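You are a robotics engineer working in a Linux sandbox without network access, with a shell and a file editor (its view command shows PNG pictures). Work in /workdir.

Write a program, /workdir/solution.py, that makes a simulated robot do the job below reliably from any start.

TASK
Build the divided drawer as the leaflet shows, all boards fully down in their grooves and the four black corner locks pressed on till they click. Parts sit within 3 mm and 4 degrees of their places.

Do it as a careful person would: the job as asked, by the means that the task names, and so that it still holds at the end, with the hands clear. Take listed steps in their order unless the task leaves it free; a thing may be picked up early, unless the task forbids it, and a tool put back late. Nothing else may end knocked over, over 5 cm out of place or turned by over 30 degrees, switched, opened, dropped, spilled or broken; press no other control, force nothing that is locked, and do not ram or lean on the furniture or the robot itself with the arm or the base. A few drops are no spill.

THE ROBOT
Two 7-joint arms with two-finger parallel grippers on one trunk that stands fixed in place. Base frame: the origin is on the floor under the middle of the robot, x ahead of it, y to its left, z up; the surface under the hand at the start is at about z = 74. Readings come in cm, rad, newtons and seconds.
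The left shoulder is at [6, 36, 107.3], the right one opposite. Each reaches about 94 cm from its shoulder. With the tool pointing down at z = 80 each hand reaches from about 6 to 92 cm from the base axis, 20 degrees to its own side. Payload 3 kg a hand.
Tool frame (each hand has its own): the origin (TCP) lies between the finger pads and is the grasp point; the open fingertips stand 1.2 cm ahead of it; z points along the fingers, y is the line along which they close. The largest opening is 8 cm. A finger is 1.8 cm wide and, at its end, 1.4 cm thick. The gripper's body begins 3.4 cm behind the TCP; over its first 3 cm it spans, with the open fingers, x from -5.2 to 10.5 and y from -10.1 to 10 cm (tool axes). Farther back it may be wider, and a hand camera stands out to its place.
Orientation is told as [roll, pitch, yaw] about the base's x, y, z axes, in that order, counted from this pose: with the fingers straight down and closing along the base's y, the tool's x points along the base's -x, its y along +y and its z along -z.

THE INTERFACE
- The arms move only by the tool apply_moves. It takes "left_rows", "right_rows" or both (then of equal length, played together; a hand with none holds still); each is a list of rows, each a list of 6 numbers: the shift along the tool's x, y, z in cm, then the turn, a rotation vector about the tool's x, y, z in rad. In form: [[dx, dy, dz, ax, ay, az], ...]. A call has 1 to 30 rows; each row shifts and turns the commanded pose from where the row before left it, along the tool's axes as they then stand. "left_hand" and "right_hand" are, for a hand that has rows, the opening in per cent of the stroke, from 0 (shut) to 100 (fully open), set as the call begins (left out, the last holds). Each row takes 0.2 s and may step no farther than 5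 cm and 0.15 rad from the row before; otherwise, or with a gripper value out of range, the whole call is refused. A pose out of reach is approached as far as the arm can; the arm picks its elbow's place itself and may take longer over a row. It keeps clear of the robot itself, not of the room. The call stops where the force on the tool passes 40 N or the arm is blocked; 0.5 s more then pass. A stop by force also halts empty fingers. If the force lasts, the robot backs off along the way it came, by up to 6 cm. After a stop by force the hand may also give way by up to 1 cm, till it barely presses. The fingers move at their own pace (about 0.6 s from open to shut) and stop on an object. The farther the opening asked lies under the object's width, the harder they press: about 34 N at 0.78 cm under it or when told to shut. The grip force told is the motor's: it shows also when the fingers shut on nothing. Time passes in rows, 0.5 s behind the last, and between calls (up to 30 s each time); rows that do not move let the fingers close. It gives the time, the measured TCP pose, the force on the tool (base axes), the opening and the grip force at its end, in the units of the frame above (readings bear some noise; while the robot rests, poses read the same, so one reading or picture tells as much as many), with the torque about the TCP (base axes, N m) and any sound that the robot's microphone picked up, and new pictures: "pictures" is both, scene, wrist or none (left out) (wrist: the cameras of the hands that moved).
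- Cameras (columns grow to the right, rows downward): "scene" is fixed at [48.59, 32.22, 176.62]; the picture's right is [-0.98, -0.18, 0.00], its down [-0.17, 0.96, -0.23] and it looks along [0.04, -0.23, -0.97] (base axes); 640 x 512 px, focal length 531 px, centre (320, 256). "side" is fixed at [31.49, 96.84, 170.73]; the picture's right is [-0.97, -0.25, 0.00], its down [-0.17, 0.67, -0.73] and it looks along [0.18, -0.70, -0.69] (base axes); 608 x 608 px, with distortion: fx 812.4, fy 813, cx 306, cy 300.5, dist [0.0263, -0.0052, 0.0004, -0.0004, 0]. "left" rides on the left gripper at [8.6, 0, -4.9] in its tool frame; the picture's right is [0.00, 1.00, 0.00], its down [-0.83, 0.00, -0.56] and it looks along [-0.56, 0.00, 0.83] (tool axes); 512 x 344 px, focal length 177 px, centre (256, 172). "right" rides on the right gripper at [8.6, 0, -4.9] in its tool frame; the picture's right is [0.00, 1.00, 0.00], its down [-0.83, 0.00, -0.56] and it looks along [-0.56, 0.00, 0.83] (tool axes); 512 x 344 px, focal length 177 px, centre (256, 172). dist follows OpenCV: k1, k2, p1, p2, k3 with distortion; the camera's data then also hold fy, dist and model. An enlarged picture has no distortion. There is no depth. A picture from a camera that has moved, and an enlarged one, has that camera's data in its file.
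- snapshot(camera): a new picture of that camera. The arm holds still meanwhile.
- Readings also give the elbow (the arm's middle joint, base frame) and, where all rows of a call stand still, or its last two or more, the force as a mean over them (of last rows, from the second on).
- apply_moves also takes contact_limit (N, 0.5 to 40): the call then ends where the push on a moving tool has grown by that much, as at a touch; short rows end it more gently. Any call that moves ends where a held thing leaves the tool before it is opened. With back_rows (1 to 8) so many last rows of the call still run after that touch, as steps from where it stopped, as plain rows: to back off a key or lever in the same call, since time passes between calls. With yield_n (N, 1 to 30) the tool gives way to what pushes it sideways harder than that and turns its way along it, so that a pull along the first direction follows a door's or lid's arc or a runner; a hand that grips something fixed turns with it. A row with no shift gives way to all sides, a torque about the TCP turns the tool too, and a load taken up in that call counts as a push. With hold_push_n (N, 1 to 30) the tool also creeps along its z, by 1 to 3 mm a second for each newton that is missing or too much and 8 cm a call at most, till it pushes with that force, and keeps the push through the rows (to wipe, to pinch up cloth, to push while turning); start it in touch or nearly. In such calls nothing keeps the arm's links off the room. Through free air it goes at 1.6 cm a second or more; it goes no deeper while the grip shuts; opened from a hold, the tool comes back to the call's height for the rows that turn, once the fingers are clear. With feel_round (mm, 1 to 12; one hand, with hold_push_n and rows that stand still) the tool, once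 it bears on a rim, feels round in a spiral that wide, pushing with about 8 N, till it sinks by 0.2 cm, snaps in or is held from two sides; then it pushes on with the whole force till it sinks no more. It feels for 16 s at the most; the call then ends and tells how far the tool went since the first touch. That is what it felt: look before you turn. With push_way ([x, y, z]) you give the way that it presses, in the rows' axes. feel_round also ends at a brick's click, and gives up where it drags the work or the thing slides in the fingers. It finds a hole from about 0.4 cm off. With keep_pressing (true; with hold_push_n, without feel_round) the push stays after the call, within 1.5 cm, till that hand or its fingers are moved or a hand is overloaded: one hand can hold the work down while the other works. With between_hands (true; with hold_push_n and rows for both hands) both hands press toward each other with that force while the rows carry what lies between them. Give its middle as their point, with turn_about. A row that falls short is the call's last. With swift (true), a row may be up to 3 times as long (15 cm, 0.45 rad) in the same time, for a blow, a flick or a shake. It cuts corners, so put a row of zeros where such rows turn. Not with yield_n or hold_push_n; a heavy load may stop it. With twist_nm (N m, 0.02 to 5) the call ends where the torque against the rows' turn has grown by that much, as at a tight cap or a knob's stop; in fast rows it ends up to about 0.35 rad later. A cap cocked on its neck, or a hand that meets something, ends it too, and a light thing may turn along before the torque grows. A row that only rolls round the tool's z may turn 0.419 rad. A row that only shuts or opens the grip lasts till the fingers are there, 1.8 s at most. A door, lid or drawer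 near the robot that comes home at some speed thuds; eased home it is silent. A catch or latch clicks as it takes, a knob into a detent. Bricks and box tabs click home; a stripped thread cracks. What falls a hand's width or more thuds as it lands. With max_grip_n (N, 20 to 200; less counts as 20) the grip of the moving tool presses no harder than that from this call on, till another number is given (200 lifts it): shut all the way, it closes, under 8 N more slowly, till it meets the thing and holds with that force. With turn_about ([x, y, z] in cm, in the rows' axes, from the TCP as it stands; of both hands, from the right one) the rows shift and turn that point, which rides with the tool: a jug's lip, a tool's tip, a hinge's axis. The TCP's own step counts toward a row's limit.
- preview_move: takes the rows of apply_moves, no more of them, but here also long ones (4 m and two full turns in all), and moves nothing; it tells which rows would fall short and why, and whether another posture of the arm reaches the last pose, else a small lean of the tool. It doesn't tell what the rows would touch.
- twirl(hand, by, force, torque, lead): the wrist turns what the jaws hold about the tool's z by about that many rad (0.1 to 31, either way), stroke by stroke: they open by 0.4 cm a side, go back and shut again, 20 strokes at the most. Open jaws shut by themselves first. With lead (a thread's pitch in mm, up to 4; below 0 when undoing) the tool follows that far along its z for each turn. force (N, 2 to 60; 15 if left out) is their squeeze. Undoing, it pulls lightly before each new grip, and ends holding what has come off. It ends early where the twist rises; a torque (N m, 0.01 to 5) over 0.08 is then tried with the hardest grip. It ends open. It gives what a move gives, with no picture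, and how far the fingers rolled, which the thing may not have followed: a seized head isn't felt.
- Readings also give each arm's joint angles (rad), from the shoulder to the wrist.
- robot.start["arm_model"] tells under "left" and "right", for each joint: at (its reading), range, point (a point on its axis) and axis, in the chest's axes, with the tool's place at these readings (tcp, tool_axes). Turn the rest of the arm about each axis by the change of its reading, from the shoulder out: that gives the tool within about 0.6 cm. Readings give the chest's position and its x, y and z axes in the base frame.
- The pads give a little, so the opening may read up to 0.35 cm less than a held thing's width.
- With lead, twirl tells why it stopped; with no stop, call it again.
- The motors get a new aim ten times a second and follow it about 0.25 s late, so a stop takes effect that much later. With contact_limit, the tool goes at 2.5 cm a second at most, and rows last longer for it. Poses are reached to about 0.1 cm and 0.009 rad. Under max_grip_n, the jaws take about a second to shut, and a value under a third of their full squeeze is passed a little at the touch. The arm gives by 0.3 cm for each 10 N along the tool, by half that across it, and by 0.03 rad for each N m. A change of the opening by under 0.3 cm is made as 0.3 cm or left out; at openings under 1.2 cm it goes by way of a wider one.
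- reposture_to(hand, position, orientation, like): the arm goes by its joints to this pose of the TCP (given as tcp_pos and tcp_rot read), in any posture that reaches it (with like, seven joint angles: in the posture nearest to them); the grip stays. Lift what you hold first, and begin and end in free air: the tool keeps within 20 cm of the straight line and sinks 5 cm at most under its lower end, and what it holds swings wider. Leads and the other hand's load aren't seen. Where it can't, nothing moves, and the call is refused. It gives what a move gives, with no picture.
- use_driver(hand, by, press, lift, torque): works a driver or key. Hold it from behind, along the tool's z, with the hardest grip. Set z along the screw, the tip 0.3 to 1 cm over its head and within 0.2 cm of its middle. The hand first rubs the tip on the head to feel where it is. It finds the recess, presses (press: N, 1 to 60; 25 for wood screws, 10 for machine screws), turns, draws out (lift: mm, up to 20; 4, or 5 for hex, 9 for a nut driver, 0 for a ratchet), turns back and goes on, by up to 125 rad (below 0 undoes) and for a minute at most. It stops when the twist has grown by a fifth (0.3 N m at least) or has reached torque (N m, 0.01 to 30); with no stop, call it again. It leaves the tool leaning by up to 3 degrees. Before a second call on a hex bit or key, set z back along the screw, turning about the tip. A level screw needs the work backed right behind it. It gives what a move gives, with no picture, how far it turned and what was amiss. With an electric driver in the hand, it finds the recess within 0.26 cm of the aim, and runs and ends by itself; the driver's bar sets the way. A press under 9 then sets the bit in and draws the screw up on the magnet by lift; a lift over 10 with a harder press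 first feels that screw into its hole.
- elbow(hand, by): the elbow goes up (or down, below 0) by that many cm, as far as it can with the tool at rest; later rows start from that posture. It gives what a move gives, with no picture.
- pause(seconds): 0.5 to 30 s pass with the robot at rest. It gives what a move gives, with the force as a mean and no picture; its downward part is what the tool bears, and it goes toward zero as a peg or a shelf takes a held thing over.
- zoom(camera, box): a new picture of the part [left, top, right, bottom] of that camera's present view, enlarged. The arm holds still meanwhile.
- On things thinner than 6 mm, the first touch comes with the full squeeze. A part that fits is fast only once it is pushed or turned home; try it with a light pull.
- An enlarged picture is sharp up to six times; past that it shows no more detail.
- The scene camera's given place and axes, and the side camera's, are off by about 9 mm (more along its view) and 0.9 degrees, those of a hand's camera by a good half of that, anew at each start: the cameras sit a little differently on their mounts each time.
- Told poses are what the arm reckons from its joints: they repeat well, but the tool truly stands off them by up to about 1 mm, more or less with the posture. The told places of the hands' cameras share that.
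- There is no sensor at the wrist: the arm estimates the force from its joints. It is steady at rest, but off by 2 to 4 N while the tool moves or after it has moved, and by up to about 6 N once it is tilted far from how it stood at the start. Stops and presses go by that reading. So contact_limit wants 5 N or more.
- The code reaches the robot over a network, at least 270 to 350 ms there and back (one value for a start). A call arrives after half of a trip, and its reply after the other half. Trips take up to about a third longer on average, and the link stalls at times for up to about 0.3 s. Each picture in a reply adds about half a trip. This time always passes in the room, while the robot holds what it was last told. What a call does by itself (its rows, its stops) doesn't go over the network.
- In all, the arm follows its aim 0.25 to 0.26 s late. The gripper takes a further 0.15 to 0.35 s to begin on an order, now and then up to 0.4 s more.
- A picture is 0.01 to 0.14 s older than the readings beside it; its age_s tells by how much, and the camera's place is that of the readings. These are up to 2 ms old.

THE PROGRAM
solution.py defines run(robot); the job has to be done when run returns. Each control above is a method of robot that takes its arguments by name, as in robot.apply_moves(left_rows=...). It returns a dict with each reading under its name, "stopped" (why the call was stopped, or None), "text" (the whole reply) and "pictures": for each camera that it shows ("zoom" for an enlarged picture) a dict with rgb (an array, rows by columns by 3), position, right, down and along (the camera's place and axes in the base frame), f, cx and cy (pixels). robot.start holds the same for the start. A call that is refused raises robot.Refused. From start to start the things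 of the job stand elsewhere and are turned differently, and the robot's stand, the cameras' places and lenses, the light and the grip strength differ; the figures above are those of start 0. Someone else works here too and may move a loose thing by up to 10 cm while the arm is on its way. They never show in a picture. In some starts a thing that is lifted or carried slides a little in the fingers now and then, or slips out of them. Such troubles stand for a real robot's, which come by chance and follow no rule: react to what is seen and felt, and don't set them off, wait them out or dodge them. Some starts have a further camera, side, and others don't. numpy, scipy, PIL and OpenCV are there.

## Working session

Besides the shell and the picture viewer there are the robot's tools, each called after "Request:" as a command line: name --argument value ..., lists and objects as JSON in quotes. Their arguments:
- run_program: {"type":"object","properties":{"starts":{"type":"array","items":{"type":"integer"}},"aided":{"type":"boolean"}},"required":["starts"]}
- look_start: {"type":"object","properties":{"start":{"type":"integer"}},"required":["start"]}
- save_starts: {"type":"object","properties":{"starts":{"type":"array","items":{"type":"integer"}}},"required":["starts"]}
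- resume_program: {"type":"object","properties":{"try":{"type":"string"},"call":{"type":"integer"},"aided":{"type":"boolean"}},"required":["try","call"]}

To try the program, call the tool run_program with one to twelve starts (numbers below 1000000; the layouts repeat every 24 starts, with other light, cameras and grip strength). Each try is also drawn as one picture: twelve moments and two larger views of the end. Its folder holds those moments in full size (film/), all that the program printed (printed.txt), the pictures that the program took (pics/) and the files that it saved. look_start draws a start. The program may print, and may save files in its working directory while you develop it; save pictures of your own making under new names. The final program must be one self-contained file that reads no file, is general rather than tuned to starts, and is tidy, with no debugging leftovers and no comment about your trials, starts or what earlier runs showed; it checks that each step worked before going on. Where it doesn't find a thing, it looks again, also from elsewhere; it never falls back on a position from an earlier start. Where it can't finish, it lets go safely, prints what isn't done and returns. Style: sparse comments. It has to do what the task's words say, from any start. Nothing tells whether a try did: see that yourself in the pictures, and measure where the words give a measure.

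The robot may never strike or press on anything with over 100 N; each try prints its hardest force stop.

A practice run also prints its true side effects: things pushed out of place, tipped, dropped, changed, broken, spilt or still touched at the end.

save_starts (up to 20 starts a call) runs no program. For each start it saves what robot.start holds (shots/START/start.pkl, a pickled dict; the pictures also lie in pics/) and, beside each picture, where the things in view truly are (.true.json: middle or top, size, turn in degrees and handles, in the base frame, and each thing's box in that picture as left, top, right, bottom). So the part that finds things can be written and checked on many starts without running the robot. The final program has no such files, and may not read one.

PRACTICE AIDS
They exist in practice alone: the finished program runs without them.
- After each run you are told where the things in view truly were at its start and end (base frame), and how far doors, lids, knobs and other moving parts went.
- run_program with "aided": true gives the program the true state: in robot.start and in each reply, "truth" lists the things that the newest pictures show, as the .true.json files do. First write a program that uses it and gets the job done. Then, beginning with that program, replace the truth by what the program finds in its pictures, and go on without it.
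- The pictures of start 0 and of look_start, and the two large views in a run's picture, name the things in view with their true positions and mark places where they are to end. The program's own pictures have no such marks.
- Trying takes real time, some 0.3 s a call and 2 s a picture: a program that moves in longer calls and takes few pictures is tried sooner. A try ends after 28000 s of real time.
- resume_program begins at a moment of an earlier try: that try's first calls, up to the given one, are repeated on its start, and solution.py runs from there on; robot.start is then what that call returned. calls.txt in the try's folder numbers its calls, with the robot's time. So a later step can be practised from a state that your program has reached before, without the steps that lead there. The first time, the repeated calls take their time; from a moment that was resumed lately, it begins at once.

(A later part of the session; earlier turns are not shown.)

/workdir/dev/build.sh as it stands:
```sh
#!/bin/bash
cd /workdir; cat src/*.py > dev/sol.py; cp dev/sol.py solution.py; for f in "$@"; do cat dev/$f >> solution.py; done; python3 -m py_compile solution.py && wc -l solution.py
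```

```bash
cd /workdir && cat dev/hook.py && dev/build.sh
```

```text
# ======================= dev hooks
import pickle, time, traceback, functools
from PIL import Image
np.set_printoptions(precision=3, suppress=True, linewidth=200)
_LOG = []; _N = [0]; _B = [None]; _T0 = time.process_time(); _CALLS = [0]
_F = open('trace.txt', 'w')
def _p(*a): print(f'[{_CALLS[0]} {time.process_time()-_T0:.0f}]', *a, file=_F, flush=True)
def _xy(T): return f'({T[0,3]:.2f},{T[1,3]:.2f},{T[2,3]:.2f},{np.degrees(heading(T)):.2f})'
def _draw(view, bodies, k=1):
    im = np.ascontiguousarray(cv2.resize(view.rgb, None, fx=k, fy=k, interpolation=cv2.INTER_CUBIC))
    for m in mark([view], bodies):
        uv = m.place()[0]; s = m.support(max(0.8, view.f / 600))
        for p, w in zip(uv, s):
            cv2.circle(im, (int(round((p[0] + .5) * k * 16 - 8)), int(round((p[1] + .5) * k * 16 - 8))), 16, (0, 255, 0) if w > .4 else (255, 0, 0), -1, cv2.LINE_AA, 4)
    return im
def _save(tag, views, bodies):
    ims = [_draw(v, bodies) for v in views]; h = max(i.shape[0] for i in ims)
    Image.fromarray(np.hstack([np.pad(i, ((0, h - i.shape[0]), (0, 0), (0, 0))) for i in ims])).save(f'd{_N[0]:03d}_{tag}.jpg', quality=88)
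    _p('pic', _N[0], tag); _N[0] += 1
def _wrap(owner, name, after=None, before=None):
    f = owner[name] if isinstance(owner, dict) else getattr(owner, name)
    def g(*a, **k):
        pre = before(*a, **k) if before else None
        r = f(*a, **k)
        if after:
            try: after(r, pre, *a, **k)
            except Exception: traceback.print_exc()
        return r
    if isinstance(owner, dict): owner[name] = g
    else: setattr(owner, name, g)
_G = globals(); _LAST = [None]
class _Rob:
    def __init__(s, r): s.r = r; s.start = r.start; s.Refused = r.Refused
    def __getattr__(s, n):
        def f(**k):
            _CALLS[0] += 1
            try: r = _LAST[0] = getattr(s.r, n)(**k)
            except s.Refused as e: _p('  ! REFUSED', n, e, [a.joints for a in _B[0].arms]); raise
            for c, p in (r.get('pictures') or {}).items():
                _LOG.append(dict(p, cam=k.get('camera', c), call=_CALLS[0], tool={a.side: (a.T.copy(), a.gap, a.lens.T.copy(), a.load and a.load.T.copy()) for a in _B[0].arms},
                                 stands=[x.T for x in [_B[0].drawer, *_B[0].holders]], slens=_B[0].lens.T.copy(), truth=r.get('truth')))
            h = [l for l in r.get('text', '').splitlines() if l.startswith('heard')]
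            if (r.get('stopped') and 'as was asked' not in r['stopped']) or h: _p('  !', n, r.get('stopped'), h, {x: r[x] for x in r if 'wrist_force' in x and x.split('_')[0] + '_rows' in k})
            return r
        return f
_wrap(Bench, '__init__', lambda r, p, s, robot: _B.__setitem__(0, s))
def _held(arm): return []
_wrap(Bench, 'find', lambda r, p, s, st, views=(): _p('find', st.name, _xy(st.T)))
_wrap(Bench, 'find_leaflets', lambda r, p, s, v: (_p('leaflets', [_xy(b.T) for b in s.leaflets]), _save('survey', v[:3], s.things())))
_wrap(Bench, 'ready', lambda r, p, s, arm: r and (_p('ready', arm.side, len(r), round(arm.lens.quality, 2), untwist(arm.lens.T), _xy(s.drawer.T)), _save('cal', r, s.stands())))
def _tr(r, p, s, arm, st, views):
    _p('track', st.name, r, untwist(inv(p) @ st.T), round(agreement(mark(views, [st], _held(arm) + s.stands(st))) / arm.lens.quality, 2)); _save('track', views[:2], s.stands())
_wrap(Bench, 'track', _tr, lambda s, arm, st, views: st.T.copy())
_AL = [None]
def _miss(s):
    goal, held, L, lst = _AL[0]; e = apply(inv(goal @ held) @ s.T @ held, [(L / 2, 0, 0), (-L / 2, 0, 0)]) - [(L / 2, 0, 0), (-L / 2, 0, 0)]
    lst.append('%d/%d,%d' % tuple(np.rint(100 * np.array([e[0, 0], e[0, 1], e[1, 1]]))))
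def _a0(s, goal, held, L, tol): _AL[0] = (goal, held, L, []); _miss(s)
def _a1(r, p, s, *a): _p('align', round(r, 2), ' '.join(_AL[0][3]), 'slack', round(s.slack(s.T), 1)); _AL[0] = None
_wrap(Arm, 'align', _a1, _a0)
def _mv(r, p, s, *a, **k):
    if _AL[0]: _miss(s)
    if k.get('guard') or k.get('step') == 0.15 or k.get('hold_push_n'): _p('guarded', a and round(a[-1][2, 3] - p[2, 3], 2), 'went', (s.T[:3, 3] - p[:3, 3]), 'z', s.T[2, 3], 'F', s.force, 'gap', s.gap, 'STOP' if r else '')
_wrap(Arm, 'move', _mv, lambda s, *a, **k: s.T.copy())
0 and _wrap(Arm, 'lower', lambda r, p, s, by, step, guard=None: guard and _p('lower', round(by, 2), 'went', (s.T[:3, 3] - p[:3, 3]), 'z', s.T[2, 3], 'F', s.force, 'gap', s.gap), lambda s, *a, **k: s.T.copy())
def _gb0(b, c): _p('PLAN', c.board[0].name, c.arm.side, c.stand.name, 'slot', c.board[1][:2, 3], 'hold', c.hold[:3, 3], 'tilt', round(float(np.arcsin(c.hold[2, 0])), 2), 'camx', round(c.hold[0, 0]), 'slack', round(c.arm.slack(c.pick), 1), round(c.arm.slack(c.put), 1), 'cost', round(c.cost, 1))
_wrap(_G, 'grip_board', lambda r, p, b, c: _p('grip', None if r is None else r[:3, 3], 'gap', c.arm.gap), _gb0)
_wrap(_G, 'slide_drawer', lambda r, p, b, pull: _p('slid', pull, untwist(inv(b.drawer.home) @ b.drawer.T)))
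def _ib(r, p, b, arm, kind, seat):
    _p('INSPECT', kind.name, 'down')
_LV = [None]
_wrap(Arm, 'look', lambda r, p, s: _LV.__setitem__(0, r))
_wrap(_G, 'inspect_board', _ib)
def _ga(r, p, load, views):
    d = apart(r, load.T, [(13, 0, 0), (-13, 0, 0)]); vs = [from_tool(v) for v in views]; b = [Body(load.kind.shape, r)]
    _p('gauge', len(views), round(d, 2), untwist(inv(load.T) @ r), round(agreement(mark(vs, b)), 2))
    if d > .3: _save('gauge', vs, b)
_wrap(_G, 'gauge_board', _ga)
_wrap(Bench, 'travel', lambda r, p, s, arm, *a, **k: abs(arm.joints[2]) > .6 and _p('joints', arm.side, arm.joints, arm.T[:3, 3]))
_wrap(Arm, 'straighten', lambda r, p, s: abs(p[2]) > 1.2 and _p('STRAIGHTEN', s.side, p, s.joints), lambda s: list(s.joints))
def _fl(r, p, b, views, place, within):
    _p('fit_lock', np.array(place), round(r[0], 2), _xy(r[1].T)); _save('lock', views, [r[1]])
_wrap(_G, 'fit_lock', _fl)
_wrap(_G, 'dark_spots', lambda r, p, b, v: _p('spots', v.camera, r[:10, :2].round(1).tolist()))
_wrap(_G, 'easiest_fetch', lambda r, p, *a: _p('PLAN lock', *((r.arm.side, _xy(r.lock.T), 'grasp', _xy(r.grasp), 'tilt', round(float(np.arcsin(r.grasp[2, 0])), 2), 'stud', r.stud, _xy(r.put), 'slack', round(r.arm.slack(r.grasp), 1), round(r.arm.slack(r.put), 1), 'cost', round(r.cost, 1)) if r else ('none',))))
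_wrap(_G, 'take_lock', lambda r, p, b, arm, *a: _p('take_lock', r, arm.gap))
_wrap(_G, 'press_lock', lambda r, p, b, arm, *a: _p('press_lock', r))
def _gl(r, p, load, views):
    vs = [from_tool(v) for v in views]; _p('gauge_lock', untwist(inv(load.T) @ r)[:3], round(agreement(mark(vs, [Body(LOCK.shape, r)])), 2))
    if r is not load.T: _save('gaugelock', vs, [Body(LOCK.shape, r)])
_wrap(_G, 'gauge_lock', _gl)
def _truth(c, kind):
    seen = {}
    for p in _LOG[-4:]:
        tr = p['truth']; tr = tr['things'] if isinstance(tr, dict) else tr or []
        for t in tr:
            if t['name'].endswith(kind.name): seen[tuple(t['centre'])] = t
    for t in sorted(seen.values(), key=lambda t: np.linalg.norm(np.array(t['centre']) - c))[:1]:
        _p('   truth', t['name'], t['centre'], 'yaw', t['yaw'], 'tilt', t['tilt'], 'ERR', round(float(np.linalg.norm(np.array(t['centre']) - c)), 2))
_FP = []
def _fp(r, p, views, kind, known, screens, last, guesses, radius):
    c = np.mean(corners(Body(kind.whole, r[1])), 0)
    _p('fallen_pose', len(views), 'score', round(r[0], 1), c.round(1), 'yaw', round(np.degrees(heading(r[1]))), 'tilt', round(np.degrees(np.arccos(r[1][2, 2]))), 'pitch', round(np.degrees(np.arcsin(r[1][2, 0]))), 'last', last[:3, 3].round(1))
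    _truth(c, kind); _save('fallen', views[-4:], [Body(kind.whole, r[1])])
    _FP.append(dict(views=[(v.rgb, v.f, v.cx, v.cy, v.T, [(b.shape.boxes, b.T) for b in v.blockers]) for v in views], kind=kind.name, known=[(b.shape.edges, b.shape.boxes, b.T) for b in known],
                    screens=[b.T for b in screens], last=last, guesses=guesses, radius=radius, result=r, truth=[p['truth'] for p in _LOG[-4:]], pic=_N[0] - 1))
    pickle.dump(_FP, open('fallen.pkl', 'wb')); DEBUG.clear()
_wrap(_G, 'fallen_pose', _fp)
_wrap(_G, 'knocked', lambda r, p, v, h, part, o: r is not None and _p('KNOCKED', part[0].name, untwist(inv(h.T @ part[1]) @ r)))
def _hd(H): return 'hold %s z %s' % (H[:3, 3].round(1), H[:3, 2].round(2))
def _state(b): return dict(stands=[(s.T, [(k.name, T) for k, T in s.parts]) for s in [b.drawer, *b.holders]], fallen=[(f.kind.name, f.T) for f in b.fallen], leaflets=[l.T for l in b.leaflets], loads=[a.load and (a.load.kind.name, a.load.T, a.gap) for a in b.arms])
def _er(r, p, b, boards, holds, limit=np.inf):
    if np.isfinite(limit): return
    pickle.dump(dict(_state(b), kind=boards[0].kind.name), open(f'state{_CALLS[0]}.pkl', 'wb'))
    _p('RESCUE', *((r.arm.side, _hd(r.hold), 'tool z', (r.board.T @ r.enter)[:3, 2].round(2), 'lean', r.leave is not r.enter and round(apart(r.leave, r.enter, (0, 0, 0)), 1), 'open', round(r.opening, 1), 'cost', round(r.cost, 1)) if r else ['NONE']))
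_wrap(_G, 'easiest_rescue', _er)
_wrap(_G, 'easiest_drag', lambda r, p, *a: _p('RESCUE drag', *((r.arm.side, _xy(r.way[0]), 'press' if r.presses else 'push', (r.way[-1] - r.way[0])[:3, 3].round(1), round(r.cost, 1)) if r else ['NONE'])))
_wrap(_G, 'take_fallen', lambda r, p, b, x: (_p('taken', x.arm.gap, x.arm.force), _save('taken', [x.arm.look()], [Body(x.board.kind.whole, x.arm.T @ x.arm.load.T)])))
def _eh(r, p, b, g, t, seats):
    pickle.dump(dict(_state(b), seats=seats), open(f'state{_CALLS[0]}.pkl', 'wb'))
    _p('HANDOVER', *((t.side, _hd(r.hold), 'at', _xy(r.T), 'z', r.give[:3, 2].round(2), r.take[:3, 2].round(2), 'cost', round(r.cost, 1)) if r else ['NONE']))
_wrap(_G, 'next_handover', _eh)
def _ho(r, p, b, x):
    _p('handed', x.taker.load is not None, 'gaps', x.giver.gap, x.taker.gap, 'moved', untwist(inv(p[0]) @ p[1].T), 'joints', x.giver.joints, x.taker.joints); _save('hand', [_LV[0]], [Body(p[1].kind.whole, x.give @ p[1].T)])
_wrap(_G, 'hand_over', _ho, lambda b, x: (x.giver.load.T.copy(), x.giver.load))
_wrap(Arm, 'reaches', lambda r, p, s, *a: r or _p('preview fails', _LAST[0].get('text')))
_wrap(Lost, '__init__', lambda r, p, s, kind, T: _p('LOST' if not _DROP.get('now') else 'DROPPED', kind.name, _xy(T), traceback.extract_stack()[-5].name, traceback.extract_stack()[-4].name))
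_wrap(Stuck, '__init__', lambda r, p, s, *a: _p('STUCK', _LAST[0].get('text', '')[:300]))
_DROP = {}
_run = run
def run(robot):
    try: _run(_Rob(robot))
    except Exception: traceback.print_exc(file=__import__('sys').stdout)
    pickle.dump(_LOG, open('log.pkl', 'wb'))
    _p('END')
2255 solution.py
```

Request:
run_program --starts '[48,50,51,53]'

```text
start 48: the program ran to its end; ended at 691 s after 318 calls; force stops 0; side effects: none; picture: runs/028_start48/film.png
truly, at the start (base frame, cm): drawer front middle [51.5, 36.0, 77.6], turned 180.0 degrees; drawer back middle [51.5, 30.4, 77.2], turned 180.0 degrees; long divider middle [51.5, 26.7, 76.8], turned 0.0 degrees; long divider middle [51.5, 23.3, 76.8], turned 0.0 degrees; long divider middle [51.3, -15.5, 76.8], turned 6.0 degrees; short divider middle [51.7, -19.0, 76.8], turned 6.0 degrees; short divider middle [52.0, -22.5, 76.8], turned 6.0 degrees; short divider middle [52.4, -25.9, 76.8], turned 6.0 degrees; corner lock middle [35.9, -21.5, 74.6], turned 112.0 degrees; corner lock middle [69.2, -13.1, 74.6], turned 16.0 degrees; corner lock middle [60.4, -32.3, 74.6], turned -37.0 degrees; corner lock middle [71.3, -28.9, 74.6], turned -132.0 degrees; wide board holder middle [51.5, 29.2, 74.9], turned -90.0 degrees; blue valve middle [63.0, -38.5, 76.7], turned -90.0 degrees; narrow board holder middle [51.9, -20.7, 74.9], turned -84.0 degrees; red valve middle [71.0, -38.5, 76.7], turned -90.0 degrees
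truly, at the end (base frame, cm): drawer front middle [39.4, 3.6, 77.1], turned -90.0 degrees; drawer back middle [64.3, 3.6, 77.5], turned -90.0 degrees; long divider middle [52.4, 3.6, 77.1], turned 90.0 degrees; long divider middle [46.8, 3.6, 77.1], turned -90.0 degrees; long divider middle [58.0, 3.6, 77.1], turned 90.0 degrees; short divider middle [52.4, 10.2, 77.1], turned 0.0 degrees; short divider middle [52.4, -3.0, 77.1], turned 0.0 degrees; short divider middle [52.5, 3.6, 77.1], turned 0.0 degrees; corner lock middle [64.2, -10.4, 80.9], turned -8.0 degrees; corner lock middle [41.6, -10.1, 80.9], turned 155.0 degrees; corner lock middle [41.7, 17.5, 80.9], turned -42.0 degrees; corner lock middle [64.4, 17.6, 80.9], turned -21.0 degrees
truly, parts that move: jack crank turns from 0 (shut) to 5400 (open) degrees: -0 at the start, -0 to -0 on the way, -0 at the end

start 50: the program ran to its end; ended at 617 s after 270 calls; force stops 0; side effects: none; picture: runs/028_start50/film.png
truly, at the start (base frame, cm): drawer front middle [52.5, 34.7, 77.6], turned -179.0 degrees; drawer back middle [52.5, 29.1, 77.2], turned -179.0 degrees; long divider middle [52.6, 25.4, 76.8], turned 1.0 degrees; long divider middle [52.6, 22.0, 76.8], turned 1.0 degrees; long divider middle [51.5, -15.8, 76.8], turned -2.0 degrees; short divider middle [51.4, -19.3, 76.8], turned -2.0 degrees; short divider middle [51.3, -22.8, 76.8], turned -2.0 degrees; short divider middle [51.2, -26.3, 76.8], turned -2.0 degrees; corner lock middle [34.7, -20.8, 74.6], turned -47.0 degrees; corner lock middle [73.1, -22.0, 74.6], turned 87.0 degrees; corner lock middle [71.3, -27.7, 74.6], turned -36.0 degrees; corner lock middle [67.9, -20.9, 74.6], turned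 -29.0 degrees; blue valve middle [63.0, -38.5, 76.7], turned -90.0 degrees; red valve middle [71.0, -38.5, 76.7], turned -90.0 degrees; blue valve middle [63.0, -44.5, 76.7], turned -90.0 degrees; red valve middle [71.0, -44.5, 76.7], turned -90.0 degrees
truly, at the end (base frame, cm): drawer front middle [39.5, 3.5, 77.1], turned -90.0 degrees; drawer back middle [64.5, 3.7, 77.5], turned -90.0 degrees; long divider middle [52.7, 3.6, 77.1], turned 90.0 degrees; long divider middle [47.1, 3.6, 77.1], turned -90.0 degrees; long divider middle [58.3, 3.6, 77.1], turned 90.0 degrees; short divider middle [52.6, 10.2, 77.1], turned 0.0 degrees; short divider middle [52.7, -3.0, 77.1], turned 0.0 degrees; short divider middle [52.7, 3.6, 77.1], turned 0.0 degrees; corner lock middle [64.5, -10.4, 80.9], turned -161.0 degrees; corner lock middle [41.9, -10.3, 80.9], turned -111.0 degrees; corner lock middle [41.8, 17.3, 80.9], turned 0.0 degrees; corner lock middle [64.4, 17.6, 80.9], turned -176.0 degrees
truly, parts that move: jack crank turns from 0 (shut) to 5400 (open) degrees: -0 at the start, -0 to -0 on the way, -0 at the end

start 51: the program ran to its end; ended at 750 s after 318 calls; force stops 0; side effects: none; picture: runs/028_start51/film.png
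truly, at the start (base frame, cm): drawer front middle [44.0, -0.3, 77.6], turned -180.0 degrees; drawer back middle [44.0, -5.9, 77.2], turned -180.0 degrees; long divider middle [44.0, -9.6, 76.8], turned 0.0 degrees; long divider middle [44.0, -13.0, 76.8], turned 0.0 degrees; long divider middle [46.5, -51.4, 76.8], turned 0.0 degrees; short divider middle [46.5, -54.9, 76.8], turned 0.0 degrees; short divider middle [46.5, -58.4, 76.8], turned 0.0 degrees; short divider middle [46.5, -61.9, 76.8], turned 0.0 degrees; corner lock middle [28.4, -52.4, 74.6], turned 29.0 degrees; corner lock middle [36.7, -68.0, 74.6], turned -113.0 degrees; corner lock middle [29.4, -37.1, 74.6], turned -32.0 degrees; corner lock middle [68.6, -56.6, 74.6], turned 15.0 degrees; narrow board holder middle [46.5, -56.7, 74.9], turned -90.0 degrees; drawer base middle [48.2, -31.4, 77.4], turned -90.0 degrees; blue valve middle [58.0, -73.5, 76.7], turned -90.0 degrees; drawer leaflet middle [75.3, -25.9, 87.3], turned -85.0 degrees
truly, at the end (base frame, cm): drawer front middle [34.7, -31.1, 77.1], turned -90.0 degrees; drawer back middle [59.8, -31.3, 77.5], turned -90.0 degrees; long divider middle [53.6, -31.2, 77.1], turned 90.0 degrees; long divider middle [47.9, -31.2, 77.1], turned -90.0 degrees; long divider middle [42.4, -31.2, 77.1], turned 90.0 degrees; short divider middle [48.0, -24.6, 77.1], turned 0.0 degrees; short divider middle [47.9, -37.8, 77.1], turned 0.0 degrees; short divider middle [48.0, -31.2, 77.1], turned 0.0 degrees; corner lock middle [59.7, -45.3, 80.9], turned -62.0 degrees; corner lock middle [37.1, -45.0, 80.9], turned 121.0 degrees; corner lock middle [37.3, -17.4, 80.9], turned 59.0 degrees; corner lock middle [59.9, -17.3, 80.9], turned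 -16.0 degrees
truly, parts that move: jack crank turns from 0 (shut) to 5400 (open) degrees: -0 at the start, -0 to -0 on the way, -0 at the end

start 53: the program ran to its end; ended at 753 s after 316 calls; force stops 0; side effects: none; picture: runs/028_start53/film.png
truly, at the start (base frame, cm): drawer front middle [54.7, 25.6, 77.6], turned -180.0 degrees; drawer back middle [54.8, 20.0, 77.2], turned -180.0 degrees; long divider middle [54.8, 16.3, 76.8], turned 0.0 degrees; long divider middle [54.8, 12.9, 76.8], turned 0.0 degrees; long divider middle [49.5, -25.0, 76.8], turned -1.0 degrees; short divider middle [49.4, -28.5, 76.8], turned -1.0 degrees; short divider middle [49.4, -32.0, 76.8], turned -1.0 degrees; short divider middle [49.4, -35.5, 76.8], turned -1.0 degrees; corner lock middle [35.1, -8.7, 74.6], turned 48.0 degrees; corner lock middle [69.4, -28.3, 74.6], turned 87.0 degrees; corner lock middle [34.6, -38.2, 74.6], turned 61.0 degrees; corner lock middle [37.2, -17.1, 74.6], turned -139.0 degrees; blue valve middle [63.0, -48.5, 76.7], turned -90.0 degrees; narrow board holder middle [49.4, -30.3, 74.9], turned -91.0 degrees; blue valve middle [63.0, -54.5, 76.7], turned -90.0 degrees; red valve middle [71.0, -48.5, 76.7], turned -90.0 degrees
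truly, at the end (base frame, cm): drawer front middle [39.6, -6.3, 77.1], turned -90.0 degrees; drawer back middle [64.7, -6.4, 77.5], turned -90.0 degrees; long divider middle [52.9, -6.3, 77.1], turned -90.0 degrees; long divider middle [47.3, -6.3, 77.1], turned 90.0 degrees; long divider middle [58.5, -6.4, 77.1], turned 90.0 degrees; short divider middle [52.9, 0.3, 77.1], turned 0.0 degrees; short divider middle [52.9, -13.0, 77.1], turned 0.0 degrees; short divider middle [52.8, -6.3, 77.1], turned 0.0 degrees; corner lock middle [42.0, 7.5, 80.9], turned -55.0 degrees; corner lock middle [64.6, 7.7, 80.9], turned 170.0 degrees; corner lock middle [64.6, -20.3, 80.9], turned 91.0 degrees; corner lock middle [42.0, -20.1, 80.9], turned -151.0 degrees
truly, parts that move: jack crank turns from 0 (shut) to 5400 (open) degrees: -0 at the start, -0 to -0 on the way, -0 at the end
```

```bash
cd /workdir && for s in 48 50 51 53; do echo == $s; cat runs/028_start$s/printed.txt; done; cp solution.py dev/fallback_028.py
```

```text
== 48
== 50
== 51
== 53
```

View /workdir/runs/028_start51/film.png

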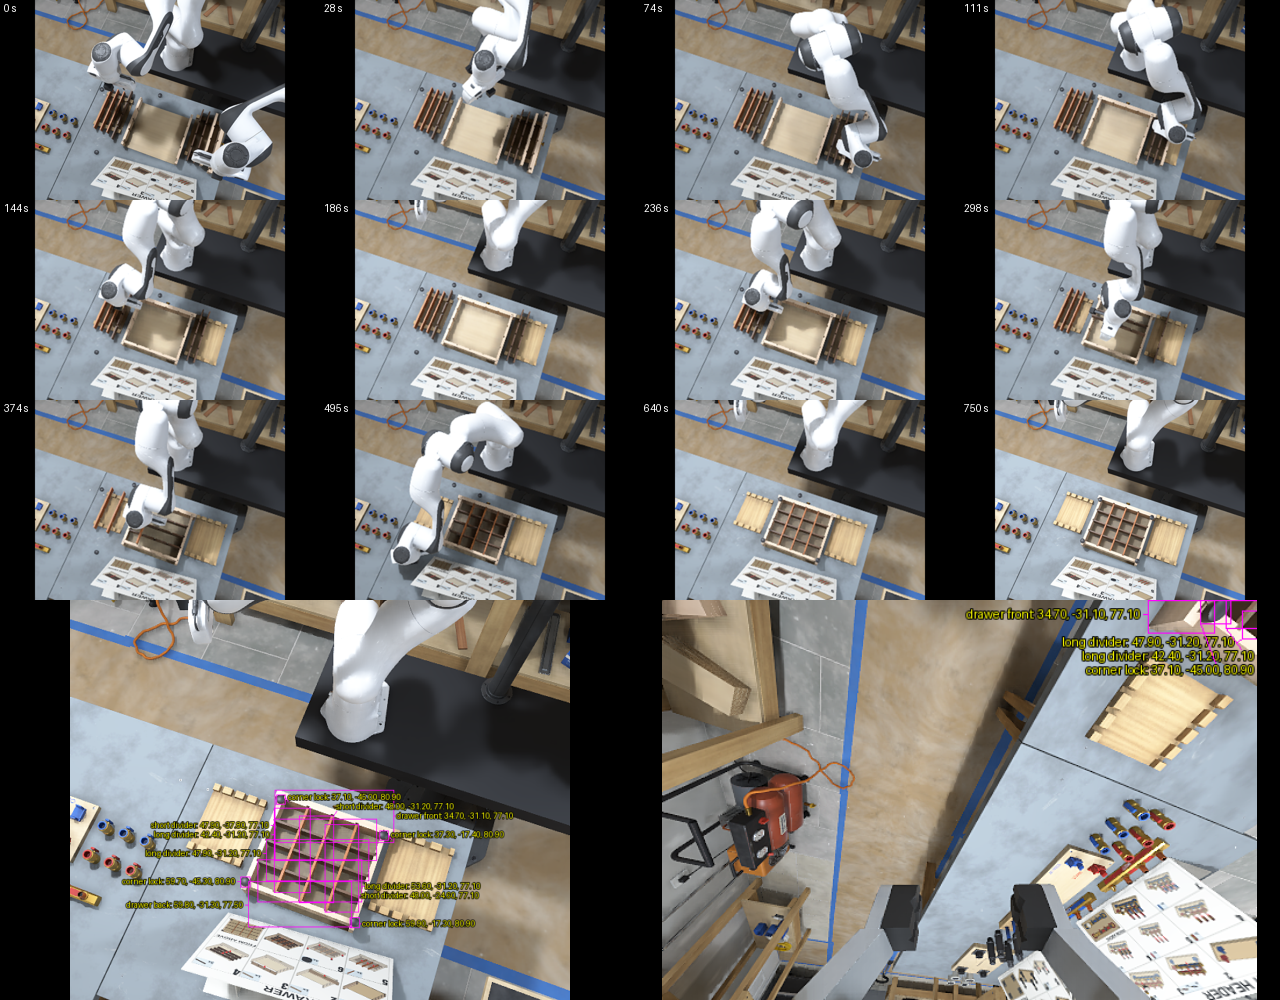

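```bash
cd /workdir && dev/build.sh hook.py && cat src/d_arm.py src/e_bench.py
```

```text
2392 solution.py
# ---------------------------------------------------------------- the arms

class Lost(Trouble):
    """A part isn't where it should be. T is the pose at which it was last known."""

    def __init__(self, kind, T):
        super().__init__(f"the {kind.name} got lost")
        self.kind, self.T = kind, T


class Stuck(Trouble):
    """A hand doesn't get to a pose."""


class Arm:
    STROKE = 8.0
    STRETCH, WRIST_BACK, WRIST_OFFSET = 71.9, 20.7, 8.8
    ROLL_RANGE = np.radians(164)

    def __init__(self, robot, side):
        self.robot, self.side = robot, side
        self.sign = 1 if side == "left" else -1
        self.shoulder = np.array(robot.start["chest position"]) + (6, 36 * self.sign, 0)
        self.gate = tool_pose((36, 45 * self.sign, TABLE + 38), 0.4 * self.sign)
        self.rest = tool_pose((12, 69 * self.sign, TABLE + 38), 1.2 * self.sign)
        self.lens, self.parked = Lens(0.6, 0.015), False
        self.load, self.sounds, self.shunned = None, "", []
        self.read(robot.start)
        self.easy_joints = list(self.joints)
        self.eye = View(robot.start["pictures"][side], self.lens)
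        self.eye.told = inv(self.T) @ self.eye.told

    def read(self, reply):
        rot = Rotation.from_euler("xyz", reply[self.side + "_tcp_rot"]).as_matrix() @ FLIP
        self.T = pose(rot, reply[self.side + "_tcp_pos"])
        self.gap, self.joints = reply[self.side + "_finger_gap"], reply[self.side + "_joint angles"]
        self.force = np.array(reply.get(self.side + "_mean force") or reply[self.side + "_wrist_force"])
        self.sounds += " ".join(line for line in reply.get("text", "").splitlines() if line.startswith("heard"))

    def roll(self, T):
        """The middle of the wrist's range of yaw at this place, and the tool's yaw from it."""
        out = T[:3, 3] - self.WRIST_BACK * T[:3, 2] - self.shoulder
        middle = np.arctan2(out[1], out[0]) - self.sign * np.pi / 4
        return middle, wrap(np.arctan2(-T[0, 1], T[1, 1]) - middle)

    def wrist(self, T):
        """The wrist's frame for a pose of the tool, with y along its housing."""
        out = T[:3, 3] - self.WRIST_BACK * T[:3, 2] - self.shoulder
        side = out - (out @ T[:3, 2]) * T[:3, 2]
        side /= np.linalg.norm(side) + 1e-9
        return pose(np.c_[side, self.sign * np.cross(T[:3, 2], side), T[:3, 2]], self.shoulder + out - self.WRIST_OFFSET * side)

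    def room(self, T, skin, bodies):
        """How far the wrist and the points that ride with the tool stay from the bodies, the table and the trunk."""
        return clearance(np.r_[apply(T, skin), apply(self.wrist(T), WRIST)], [*bodies, Body(TRUNK, np.eye(4))])

    def slack(self, T):
        """How many cm the arm has to spare at this pose; the wrist's roll counts a cm for five degrees."""
        out = T[:3, 3] - self.WRIST_BACK * T[:3, 2] - self.shoulder
        along = out @ T[:3, 2]
        stretch = np.hypot(along, np.sqrt(max(out @ out - along ** 2, 0)) - self.WRIST_OFFSET)
        return min(self.STRETCH - stretch, stretch - 20, np.degrees(self.ROLL_RANGE - abs(self.roll(T)[1])) / 5)

    def strain(self, *poses):
        """A cost for poses near the end of the arm's range, or near one that failed."""
        least = min(self.slack(T) for T in poses)
        failures = sum(apart(poses[0], raised(T, poses[0][2, 3] - T[2, 3]), np.eye(3) * 10) < 1.5 for T in self.shunned)
        return np.inf if least < 0.05 else 6 * max(0, 1 - least / 5) ** 2 + 4 * failures

    def between(self, a, b, share):
        yaw_a, yaw_b = sum(self.roll(a)), sum(self.roll(b))
        lean_a, lean_b = turn([0, 0, -yaw_a]) @ a[:3, :3], turn([0, 0, -yaw_b]) @ b[:3, :3]
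        lean = lean_a @ turn(share * untwist(pose(lean_a.T @ lean_b))[3:])
        return pose(turn([0, 0, yaw_a + share * (yaw_b - yaw_a)]) @ lean, a[:3, 3] + share * (b[:3, 3] - a[:3, 3]))

    def steps(self, poses, step=4.0):
        path = [poses[0]]
        for a, b in zip(poses, poses[1:]):
            angle = 8 * np.linalg.norm(untwist(inv(a) @ self.between(a, b, 1 / 8))[3:])
            count = int(np.ceil(max(np.linalg.norm(b[:3, 3] - a[:3, 3]) / step, angle / min(0.13, step / 25), 1) - 1e-6))
            path += [self.between(a, b, (k + 1) / count) for k in range(count)]
        return path

    def rows(self, poses, step):
        path = self.steps([self.T, *poses], step)
        return [untwist(inv(a) @ b).tolist() for a, b in zip(path, path[1:])]

    def reaches(self, *poses):
        reply = self.robot.preview_move(**{self.side + "_rows": self.rows(poses, 10.0)[:30]})
        return self.side + " hand would fall short" not in reply

    def move(self, *poses, opening=None, step=4.0, guard=None, **options):
        """Goes through the poses. Returns why it was stopped, if it was."""
        rows = self.rows(poses, step) + [[0.0] * 6] * (2 if poses else 1)
        if guard is not None:
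            options["contact_limit"] = guard
        if opening is not None:
            options[self.side + "_hand"] = float(np.clip(100 * opening / self.STROKE, 0, 100))
        for first in range(0, len(rows), 30):
            reply = self.robot.apply_moves(**{self.side + "_rows": rows[first:first + 30]}, **options)
            self.read(reply)
            if self.load is not None and self.gap < self.load.kind.thickness - 0.45 - 0.15 * (self.load.kind is LOCK):
                load, self.load = self.load, None
                raise Lost(load.kind, self.T @ load.T)
            if reply["stopped"]:
                return reply["stopped"]
        return None

    def lower(self, by, step, guard=None):
        return self.move(raised(self.T, -by), step=step, guard=guard)

    def twisted(self):
        return abs(self.joints[2]) > 1.2 and self.T[2, 2] < -0.85

    def straighten(self):
        """Brings the elbow back on top, with the tool at the gate or, if need be, farther out."""
        for T in (self.gate, shifted(self.gate, (20, -5 * self.sign, 0)), shifted(self.gate, (10, -5 * self.sign, 15))):
            self.move(T)
            angles = Rotation.from_matrix(T[:3, :3] @ FLIP).as_euler("xyz")
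            try:
                return self.read(self.robot.reposture_to(hand=self.side, position=T[:3, 3].tolist(), orientation=angles.tolist(),
                                                         like=self.easy_joints))
            except self.robot.Refused:
                continue

    def release(self, opening):
        self.load = None
        for _ in range(3):
            if not self.move(opening=opening) and self.gap > opening - 0.3:
                return
            self.lower(-0.2, 0.2)

    def align(self, goal, held, length, tolerance):
        """Brings a thing that rides with the tool to its place in spite of sticky joints, within (along, across)."""
        ends = [(length / 2, 0, 0), (-length / 2, 0, 0)]
        for attempt in range(10):
            miss = abs(apply(inv(goal @ held) @ self.T @ held, ends) - ends).max(0)
            error = (miss / (*tolerance, 0.25)).max()
            if error < 1 + max(0, attempt - 3) / 6:
                break
            self.move(self.between(self.T, goal, 1.0 if miss.max() > 0.3 else 0.7), step=1.5)
        return error

    def sees(self, T, points):
        """The share of the points that the camera would show, clear of the fingers, with the tool at T."""
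        local = apply(inv(T), points)
        return (self.eye.shows(local, 8) & (self.eye.project(local)[0][:, 1] < 0.72 * self.eye.height)).mean()

    def skin(self, opening=None):
        parts = [PALM.skin(), fingers(self.gap if opening is None else opening).skin()]
        return np.concatenate(parts + ([apply(self.load.T, self.load.kind.shape.skin())] if self.load else []))

    def bodies(self, T):
        """The hand and its wrist, as obstacles to the other hand."""
        return [Body(PALM + fingers(self.gap), T), Body(Shape(boxes=[[WRIST.min(0), WRIST.max(0)]]), self.wrist(T))]

    def look(self):
        own = Body(fingers(self.gap, 0.12) + Shape(boxes=[[(-3.0, -10, -9), (3.0, 10, -3.6)]]), self.T)
        held = [Body(self.load.kind.shape, self.T @ self.load.T)] if self.load else []
        return snapshot(self.robot, self.side, self.lens, [own] + held)

    def look_closely(self, points, most):
        view = self.look()
        points = points[view.shows(points, -20)]
        return [view, zoom(self.robot, view, points, most)] if len(points) else [view]


def from_tool(view):
    """A hand's picture, placed in the frame of its tool."""
    own, moved = view.blockers[0], copy.copy(view)
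    moved.told, moved.blockers = inv(own.T) @ view.told, [Body(own.shape, np.eye(4))]
    return moved


class Load:
    """A part in a hand: its kind, its pose in the tool frame, and the tool's pose where it was taken."""

    def __init__(self, kind, T, origin):
        self.kind, self.T, self.origin = kind, T, origin


# ---------------------------------------------------------------- the work place

class Stand:
    """The drawer or a holder, with the parts in it as (kind, pose in its frame)."""

    def __init__(self, name, bare, parts=()):
        self.name, self.bare, self.parts = name, bare, list(parts)
        self.T = self.home = self.sigma = None
        self.shape = self.without(None)

    def without(self, part):
        return sum((p[0].shape.at(p[1]) for p in self.parts if p is not part), self.bare)

    def add(self, kind, T):
        self.parts.append((kind, T))
        self.shape = self.without(None)

    def remove(self, part):
        self.parts = [p for p in self.parts if p is not part]
        self.shape = self.without(None)

    def level(self):
        return levelled(self.T, self.T[2, 3])


def corners(body):
    boxes = body.shape.boxes
    return apply(body.T, list(itertools.product(*zip(boxes[:, 0].min(0), boxes[:, 1].max(0)))))


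class Bench:
    def __init__(self, robot):
        self.robot = robot
        self.arms = [Arm(robot, "left"), Arm(robot, "right")]
        self.lens = Lens(1.0, 0.02)
        self.drawer = Stand("drawer", BASE)
        self.holders = [Stand("holder", holder_shape(*h), [(kind, planar(0, y, SHELF)) for kind, y in h[0]]) for h in HOLDERS]
        self.leaflets, self.fallen, self.locks, self.misses = [], [], [], []
        self.table_colour = None

    def stands(self, but=None):
        return [s for s in [self.drawer, *self.holders] if s.T is not None and s is not but]

    def things(self, but=None):
        return self.stands(but) + self.leaflets + [part for part in self.fallen + self.locks if part is not but]

    # moving about

    def cruise(self):
        """The height over which the hands are clear of all parts."""
        return max([TABLE + STUD_TOP] + [corners(board)[:, 2].max() for board in self.fallen]) + 1.6

    def route(self, arm, start, goal, skin):
        """A way over the parts and round the leaflets, with the room that it leaves."""
        a, b = (raised(T, max(0, self.cruise() - apply(T, skin)[:, 2].min())) for T in (start, goal))
        middle = arm.between(a, b, 0.5)
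        dip = max(0, self.cruise() - apply(middle, skin)[:, 2].min())
        a, b = raised(a, dip), raised(b, dip)
        inward = (arm.shoulder - middle[:3, 3]) * (1, 1, 0)
        tall = self.leaflets + [body for other in self.arms if other is not arm and other.load for body in other.bodies(other.T)]

        def room(poses):
            return min(min(arm.slack(T), arm.room(T, skin, tall)) for T in poses)

        wanted, best = min(2.0, room([a, b]) - 0.2), None
        for pull, rise in ((0, 0), (6, 0), (12, 0), (18, 0), (12, 12)):
            back = pull * inward / np.linalg.norm(inward) + rise * UP
            way = [a, *(shifted(arm.between(a, b, share), back) for share in (0.2, 0.8) if pull), b]
            left = room(arm.steps(way, 3.0))
            if best is None or left > best[0]:
                best = left, way + [goal]
            if left >= wanted:
                break
        return best

    def travel(self, arm, goal, opening=None):
        for attempt in range(3):
            self.use(arm)
            way = self.route(arm, arm.T, goal, arm.skin())[1]
            stopped = arm.move(*way, opening=opening, step=3.0 if arm.load else 4.0)
            if apart(arm.T, goal, np.eye(3) * 10) < 0.8 and (attempt or arm.load or not arm.twisted()):
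                return
            if stopped:
                arm.lower(-3, 1.0)
            elif arm.load and arm.twisted():
                self.straighten(arm)
        arm.shunned.append(goal)
        raise Stuck(f"the {arm.side} hand doesn't get to its place")

    def park(self, arm):
        if not arm.parked:
            way = self.route(arm, arm.T, arm.gate, arm.skin())[1]
            arm.move(raised(way[0], 3), *way[1:], arm.rest)
            arm.parked = True

    def use(self, arm):
        """Gives this arm the room to work in."""
        for other in self.arms:
            if other is not arm:
                self.park(other)
        self.wake(arm)

    def wake(self, arm):
        if arm.parked or arm.twisted() and not arm.load:
            self.straighten(arm)

    def straighten(self, arm):
        if not arm.parked:
            arm.move(*self.route(arm, arm.T, arm.gate, arm.skin())[1])
        arm.parked = False
        arm.straighten()

    def vantages(self, arm, points, heights, tilts):
        """Tool poses from which the camera shows the points, as (cost, pose), the best first."""
        centre, found = np.mean(points, axis=0), []
        inward = (arm.shoulder - centre) * (1, 1, 0)
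        for yaw, tilt, height, pull in itertools.product(np.arange(18) * np.pi / 9, tilts, heights, range(0, 41, 5)):
            eye = tool_pose((0, 0, 0), yaw, tilt) @ arm.eye.T
            ray = eye[:3, :3] @ (0, -0.3, 1)
            T = tool_pose(centre + ray * height / ray[2] - eye[:3, 3] + pull * inward / np.linalg.norm(inward), yaw, tilt)
            cost = arm.strain(T) + 0.06 * pull + 8 * (1 - arm.sees(T, points))
            if cost < 9:
                found.append((cost, T))
        return sorted(found, key=lambda f: f[0])

    def first_free(self, arm, choices):
        skin = arm.skin()
        for _, T in choices:
            if apply(T, skin)[:, 2].min() > self.cruise() and arm.room(T, skin, self.leaflets) > 2.5:
                return T
        return None

    def aside(self, arm, T, offsets):
        """The easiest free pose beside T along the tool's y, far rather than near, or T itself."""
        choices = [(arm.strain(T @ planar(0, y)) - 0.2 * abs(y), T @ planar(0, y)) for y in offsets]
        found = self.first_free(arm, sorted((c for c in choices if np.isfinite(c[0])), key=lambda c: c[0]))
        return T if found is None else found

    def viewpoint(self, arm, eye, points):
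        """A pose that brings the camera as near to eye as the arm can and shows the points, or None."""
        inward, choices = (arm.shoulder - eye) * (1, 1, 0), []
        for yaw, tilt, pull in itertools.product(np.arange(18) * np.pi / 9, (0.1, 0.45), range(0, 25, 4)):
            T = tool_pose(eye + pull * inward / np.linalg.norm(inward), yaw, tilt)
            T = shifted(T, T[:3, 3] - (T @ arm.eye.T)[:3, 3])
            cost = arm.strain(T) + 0.25 * pull + 8 * (1 - arm.sees(T, points)) + 0.3 * abs(sum(arm.roll(T)) - sum(arm.roll(arm.T)))
            if cost < 11:
                choices.append((cost, T))
        return self.first_free(arm, sorted(choices, key=lambda c: c[0]))

    def lookout(self, arm, points, height, yaw, screens=()):
        """A pose near this yaw from which the camera shows the points past the screens, or None."""
        choices = [(cost + 0.2 * abs(sum(arm.roll(T)) - yaw), T) for cost, T in self.vantages(arm, points, [height], (0.1, 0.45))
                   if not hidden(points, (T @ arm.eye.T)[:3, 3], screens).any()]
        return self.first_free(arm, sorted(choices, key=lambda f: f[0]))

    def overlook(self, arm, points, height=40):
        """A picture of the points from well above, or None if this hand can't get one."""
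        T = self.lookout(arm, points, height, sum(arm.roll(arm.T)))
        if T is None:
            return None
        self.travel(arm, T)
        return arm.look()

    def nearest_arms(self, point):
        return sorted(self.arms, key=lambda arm: np.linalg.norm(arm.shoulder - point))

    def clear_scene(self):
        for arm in self.arms:
            self.park(arm)
        return snapshot(self.robot, "scene", self.lens)

    # finding the parts

    def ready(self, arm):
        """Learns how a hand's camera sits, by looking at the drawer from several sides."""
        self.use(arm)
        if arm.lens.quality:
            return []
        for _ in range(2):
            views, points = [], corners(self.drawer)
            for k, quarter in enumerate((0, 1, -1, -2) if arm.sign < 0 else (-1, -2, 0, 1)):
                choices = self.vantages(arm, points, ((30,), (22,))[k % 2], ((0.0, 0.2), (0.35,))[k // 2])
                T = self.first_free(arm, [(cost + 0.3 * abs(arm.roll(T)[1] - (quarter + 0.5) * 1.4), T) for cost, T in choices
                                          if abs(arm.roll(T)[1] - (quarter + 0.5) * 1.4) < 0.6])
                if T is not None:
                    self.travel(arm, T)
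                    views.append(arm.look())
            if len(views) < 2:
                raise Trouble(f"the {arm.side} hand can't look at the drawer")
            guesses = [self.drawer.T]
            if not self.drawer.parts:
                guesses.append(self.drawer.T @ planar(2.4, 0, 0, np.pi))
            results = []
            for guess in guesses:
                arm.lens.T, body = np.eye(4), Body(self.drawer.shape, guess, [3, 3, 0.1, 0.002, 0.002, 0.1])
                results.append((calibrate(views, body, arm.lens), arm.lens.T, body.T))
            quality, arm.lens.T, T = max(results, key=lambda r: r[0])
            singly = [home_in([view], self.drawer.shape, T)[0] for view in views]
            if quality > 0.4 and quality > 0.9 * np.mean(singly):
                arm.lens.quality, self.drawer.T = quality, T
                return views
            arm.lens.T = np.eye(4)
            self.find(self.drawer)
        raise Trouble(f"the {arm.side} camera doesn't show the drawer clearly")

    def wide_views(self):
        """Pictures of the whole table, first by the fixed camera, then by the hands."""
        yield self.clear_scene()
        for arm in self.arms:
            for x, y in ((58, 10), (55, 45)):
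                view = self.overlook(arm, np.array([[x, arm.sign * y, TABLE]]), 48)
                if view is not None:
                    yield view

    def find(self, stand, views=()):
        """Looks for a stand all over the table."""
        others, best = self.stands(stand), (0.45, None)
        for seen in itertools.chain([views] if views else [], ([view] for view in self.wide_views())):
            rough = not all(view.lens.quality for view in seen)
            for view in seen[:3]:
                found = locate([view], stand.shape, planar(62, 0, TABLE), (38, 78), np.pi, others, 3.0 * rough, 6)
                if not rough:
                    found = [home_in(seen, stand.shape, T @ planar(0, 0, 0, a), others) for _, T in found[:2] for a in (0, np.pi)]
                best = max([best, *found], key=lambda f: f[0])
                if best[1] is not None and best[0] > 0.88 * np.mean([v.lens.quality or 0.5 for v in seen]):
                    stand.T = levelled(best[1], TABLE)
                    return
        if best[1] is None:
            raise Trouble(f"the {stand.name} isn't to be seen")
        stand.T = levelled(best[1], TABLE)

    def find_leaflets(self, views):
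        """Finds the stands with white sheets that face the robot."""
        self.leaflets, others = [], self.stands()
        guesses = [T for view in views for _, T in locate([view], LEAFLET, planar(80, 0, TABLE), (40, 80), 1.3, others)]
        for score, T in sorted((home_in(views, LEAFLET, T, others) for T in guesses), key=lambda f: -f[0]):
            sheet = apply(T, [(-9.6 + 0.578 * z, y, z + 0.7) for z in range(2, 25, 3) for y in range(-19, 20, 3)])
            colours = np.concatenate([v.sample(v.project(sheet[v.shows(sheet)])[0], v.rgb) / self.table(v)
                                      for v in views if v.shows(sheet).any()] or [np.zeros((1, 3))])
            room = min(clearance(apply(other.T, other.shape.skin()), [Body(LEAFLET, T)]) for other in others + self.leaflets)
            new = all(apart(T, other.T, (0, 0, 0)) > 15 for other in self.leaflets)
            if score > 0.35 and (colours.min(1) > 1.1).mean() > 0.35 and room > -0.3 and new:
                self.leaflets.append(Body(LEAFLET, T))

    def table(self, view):
        """The table's colour in a picture, taken round the drawer."""
        spots = apply(self.drawer.T, [(x, y, 0) for x in (-20, -18, -16, 15.5, 17) for y in range(-36, 30, 3)])
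        spots = spots[view.shows(spots)]
        spots = spots[~hidden(spots, view.T[:3, 3], self.things() + view.blockers)]
        if len(spots) > 10:
            self.table_colour = np.median(view.sample(view.project(spots)[0], view.rgb), axis=0) + 1.0
        return np.full(3, 140.0) if self.table_colour is None else self.table_colour

    def survey(self):
        for arm in self.arms:
            arm.move(shifted(arm.T, (-8, 0, max(0, TABLE + 38 - arm.T[2, 3]))))
        scene = self.clear_scene()
        self.find(self.drawer, [scene])
        self.find_leaflets([scene])
        views = self.ready(self.nearest_arms(self.drawer.T[:3, 3])[0])
        self.drawer.home = self.drawer.level()
        quality = calibrate([scene], Body(BASE, self.drawer.T), self.lens)
        if quality > 0.35:
            self.lens.quality = quality
            views.insert(0, scene)
        for holder in self.holders:
            self.find(holder, views)
        fit([scene], [Body(s.shape, s.T) for s in self.stands()], lenses=[self.lens], reach=(0.6, 0.4, 0.3, 0.2))
        self.find_leaflets(views)

    def track(self, arm, stand, views):
        """Updates a stand's place from a hand's pictures, or looks for it anew. Tells whether it was about where known."""
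        others, known = self.stands(stand), stand.T
        score, T = home_in(views, stand.shape, known, others, within=0.6)
        if score < 0.9 * arm.lens.quality:
            for _, guess in locate(views[:1], stand.shape, known, (11, 11), 0.5, others, count=3)[:2]:
                other = home_in(views, stand.shape, guess, others, within=0.6)
                if other[0] > score + 0.04:
                    score, T = other
        if score > 0.6 * arm.lens.quality and apart(T, known, [(10, 0, 0), (-10, 0, 0)]) < 1.0:
            stand.T = T
            return True
        view = self.overlook(arm, corners(stand), 34)
        found = locate([view], stand.shape, known, (14, 14), 0.8, others) if view else []
        if found and found[0][0] > 0.8 * arm.lens.quality:
            stand.T = found[0][1]
        else:
            self.find(stand)
        if apart(stand.T, known, (0, 0, 0)) > 1.5:
            stand.home = stand.level()
        return False
```

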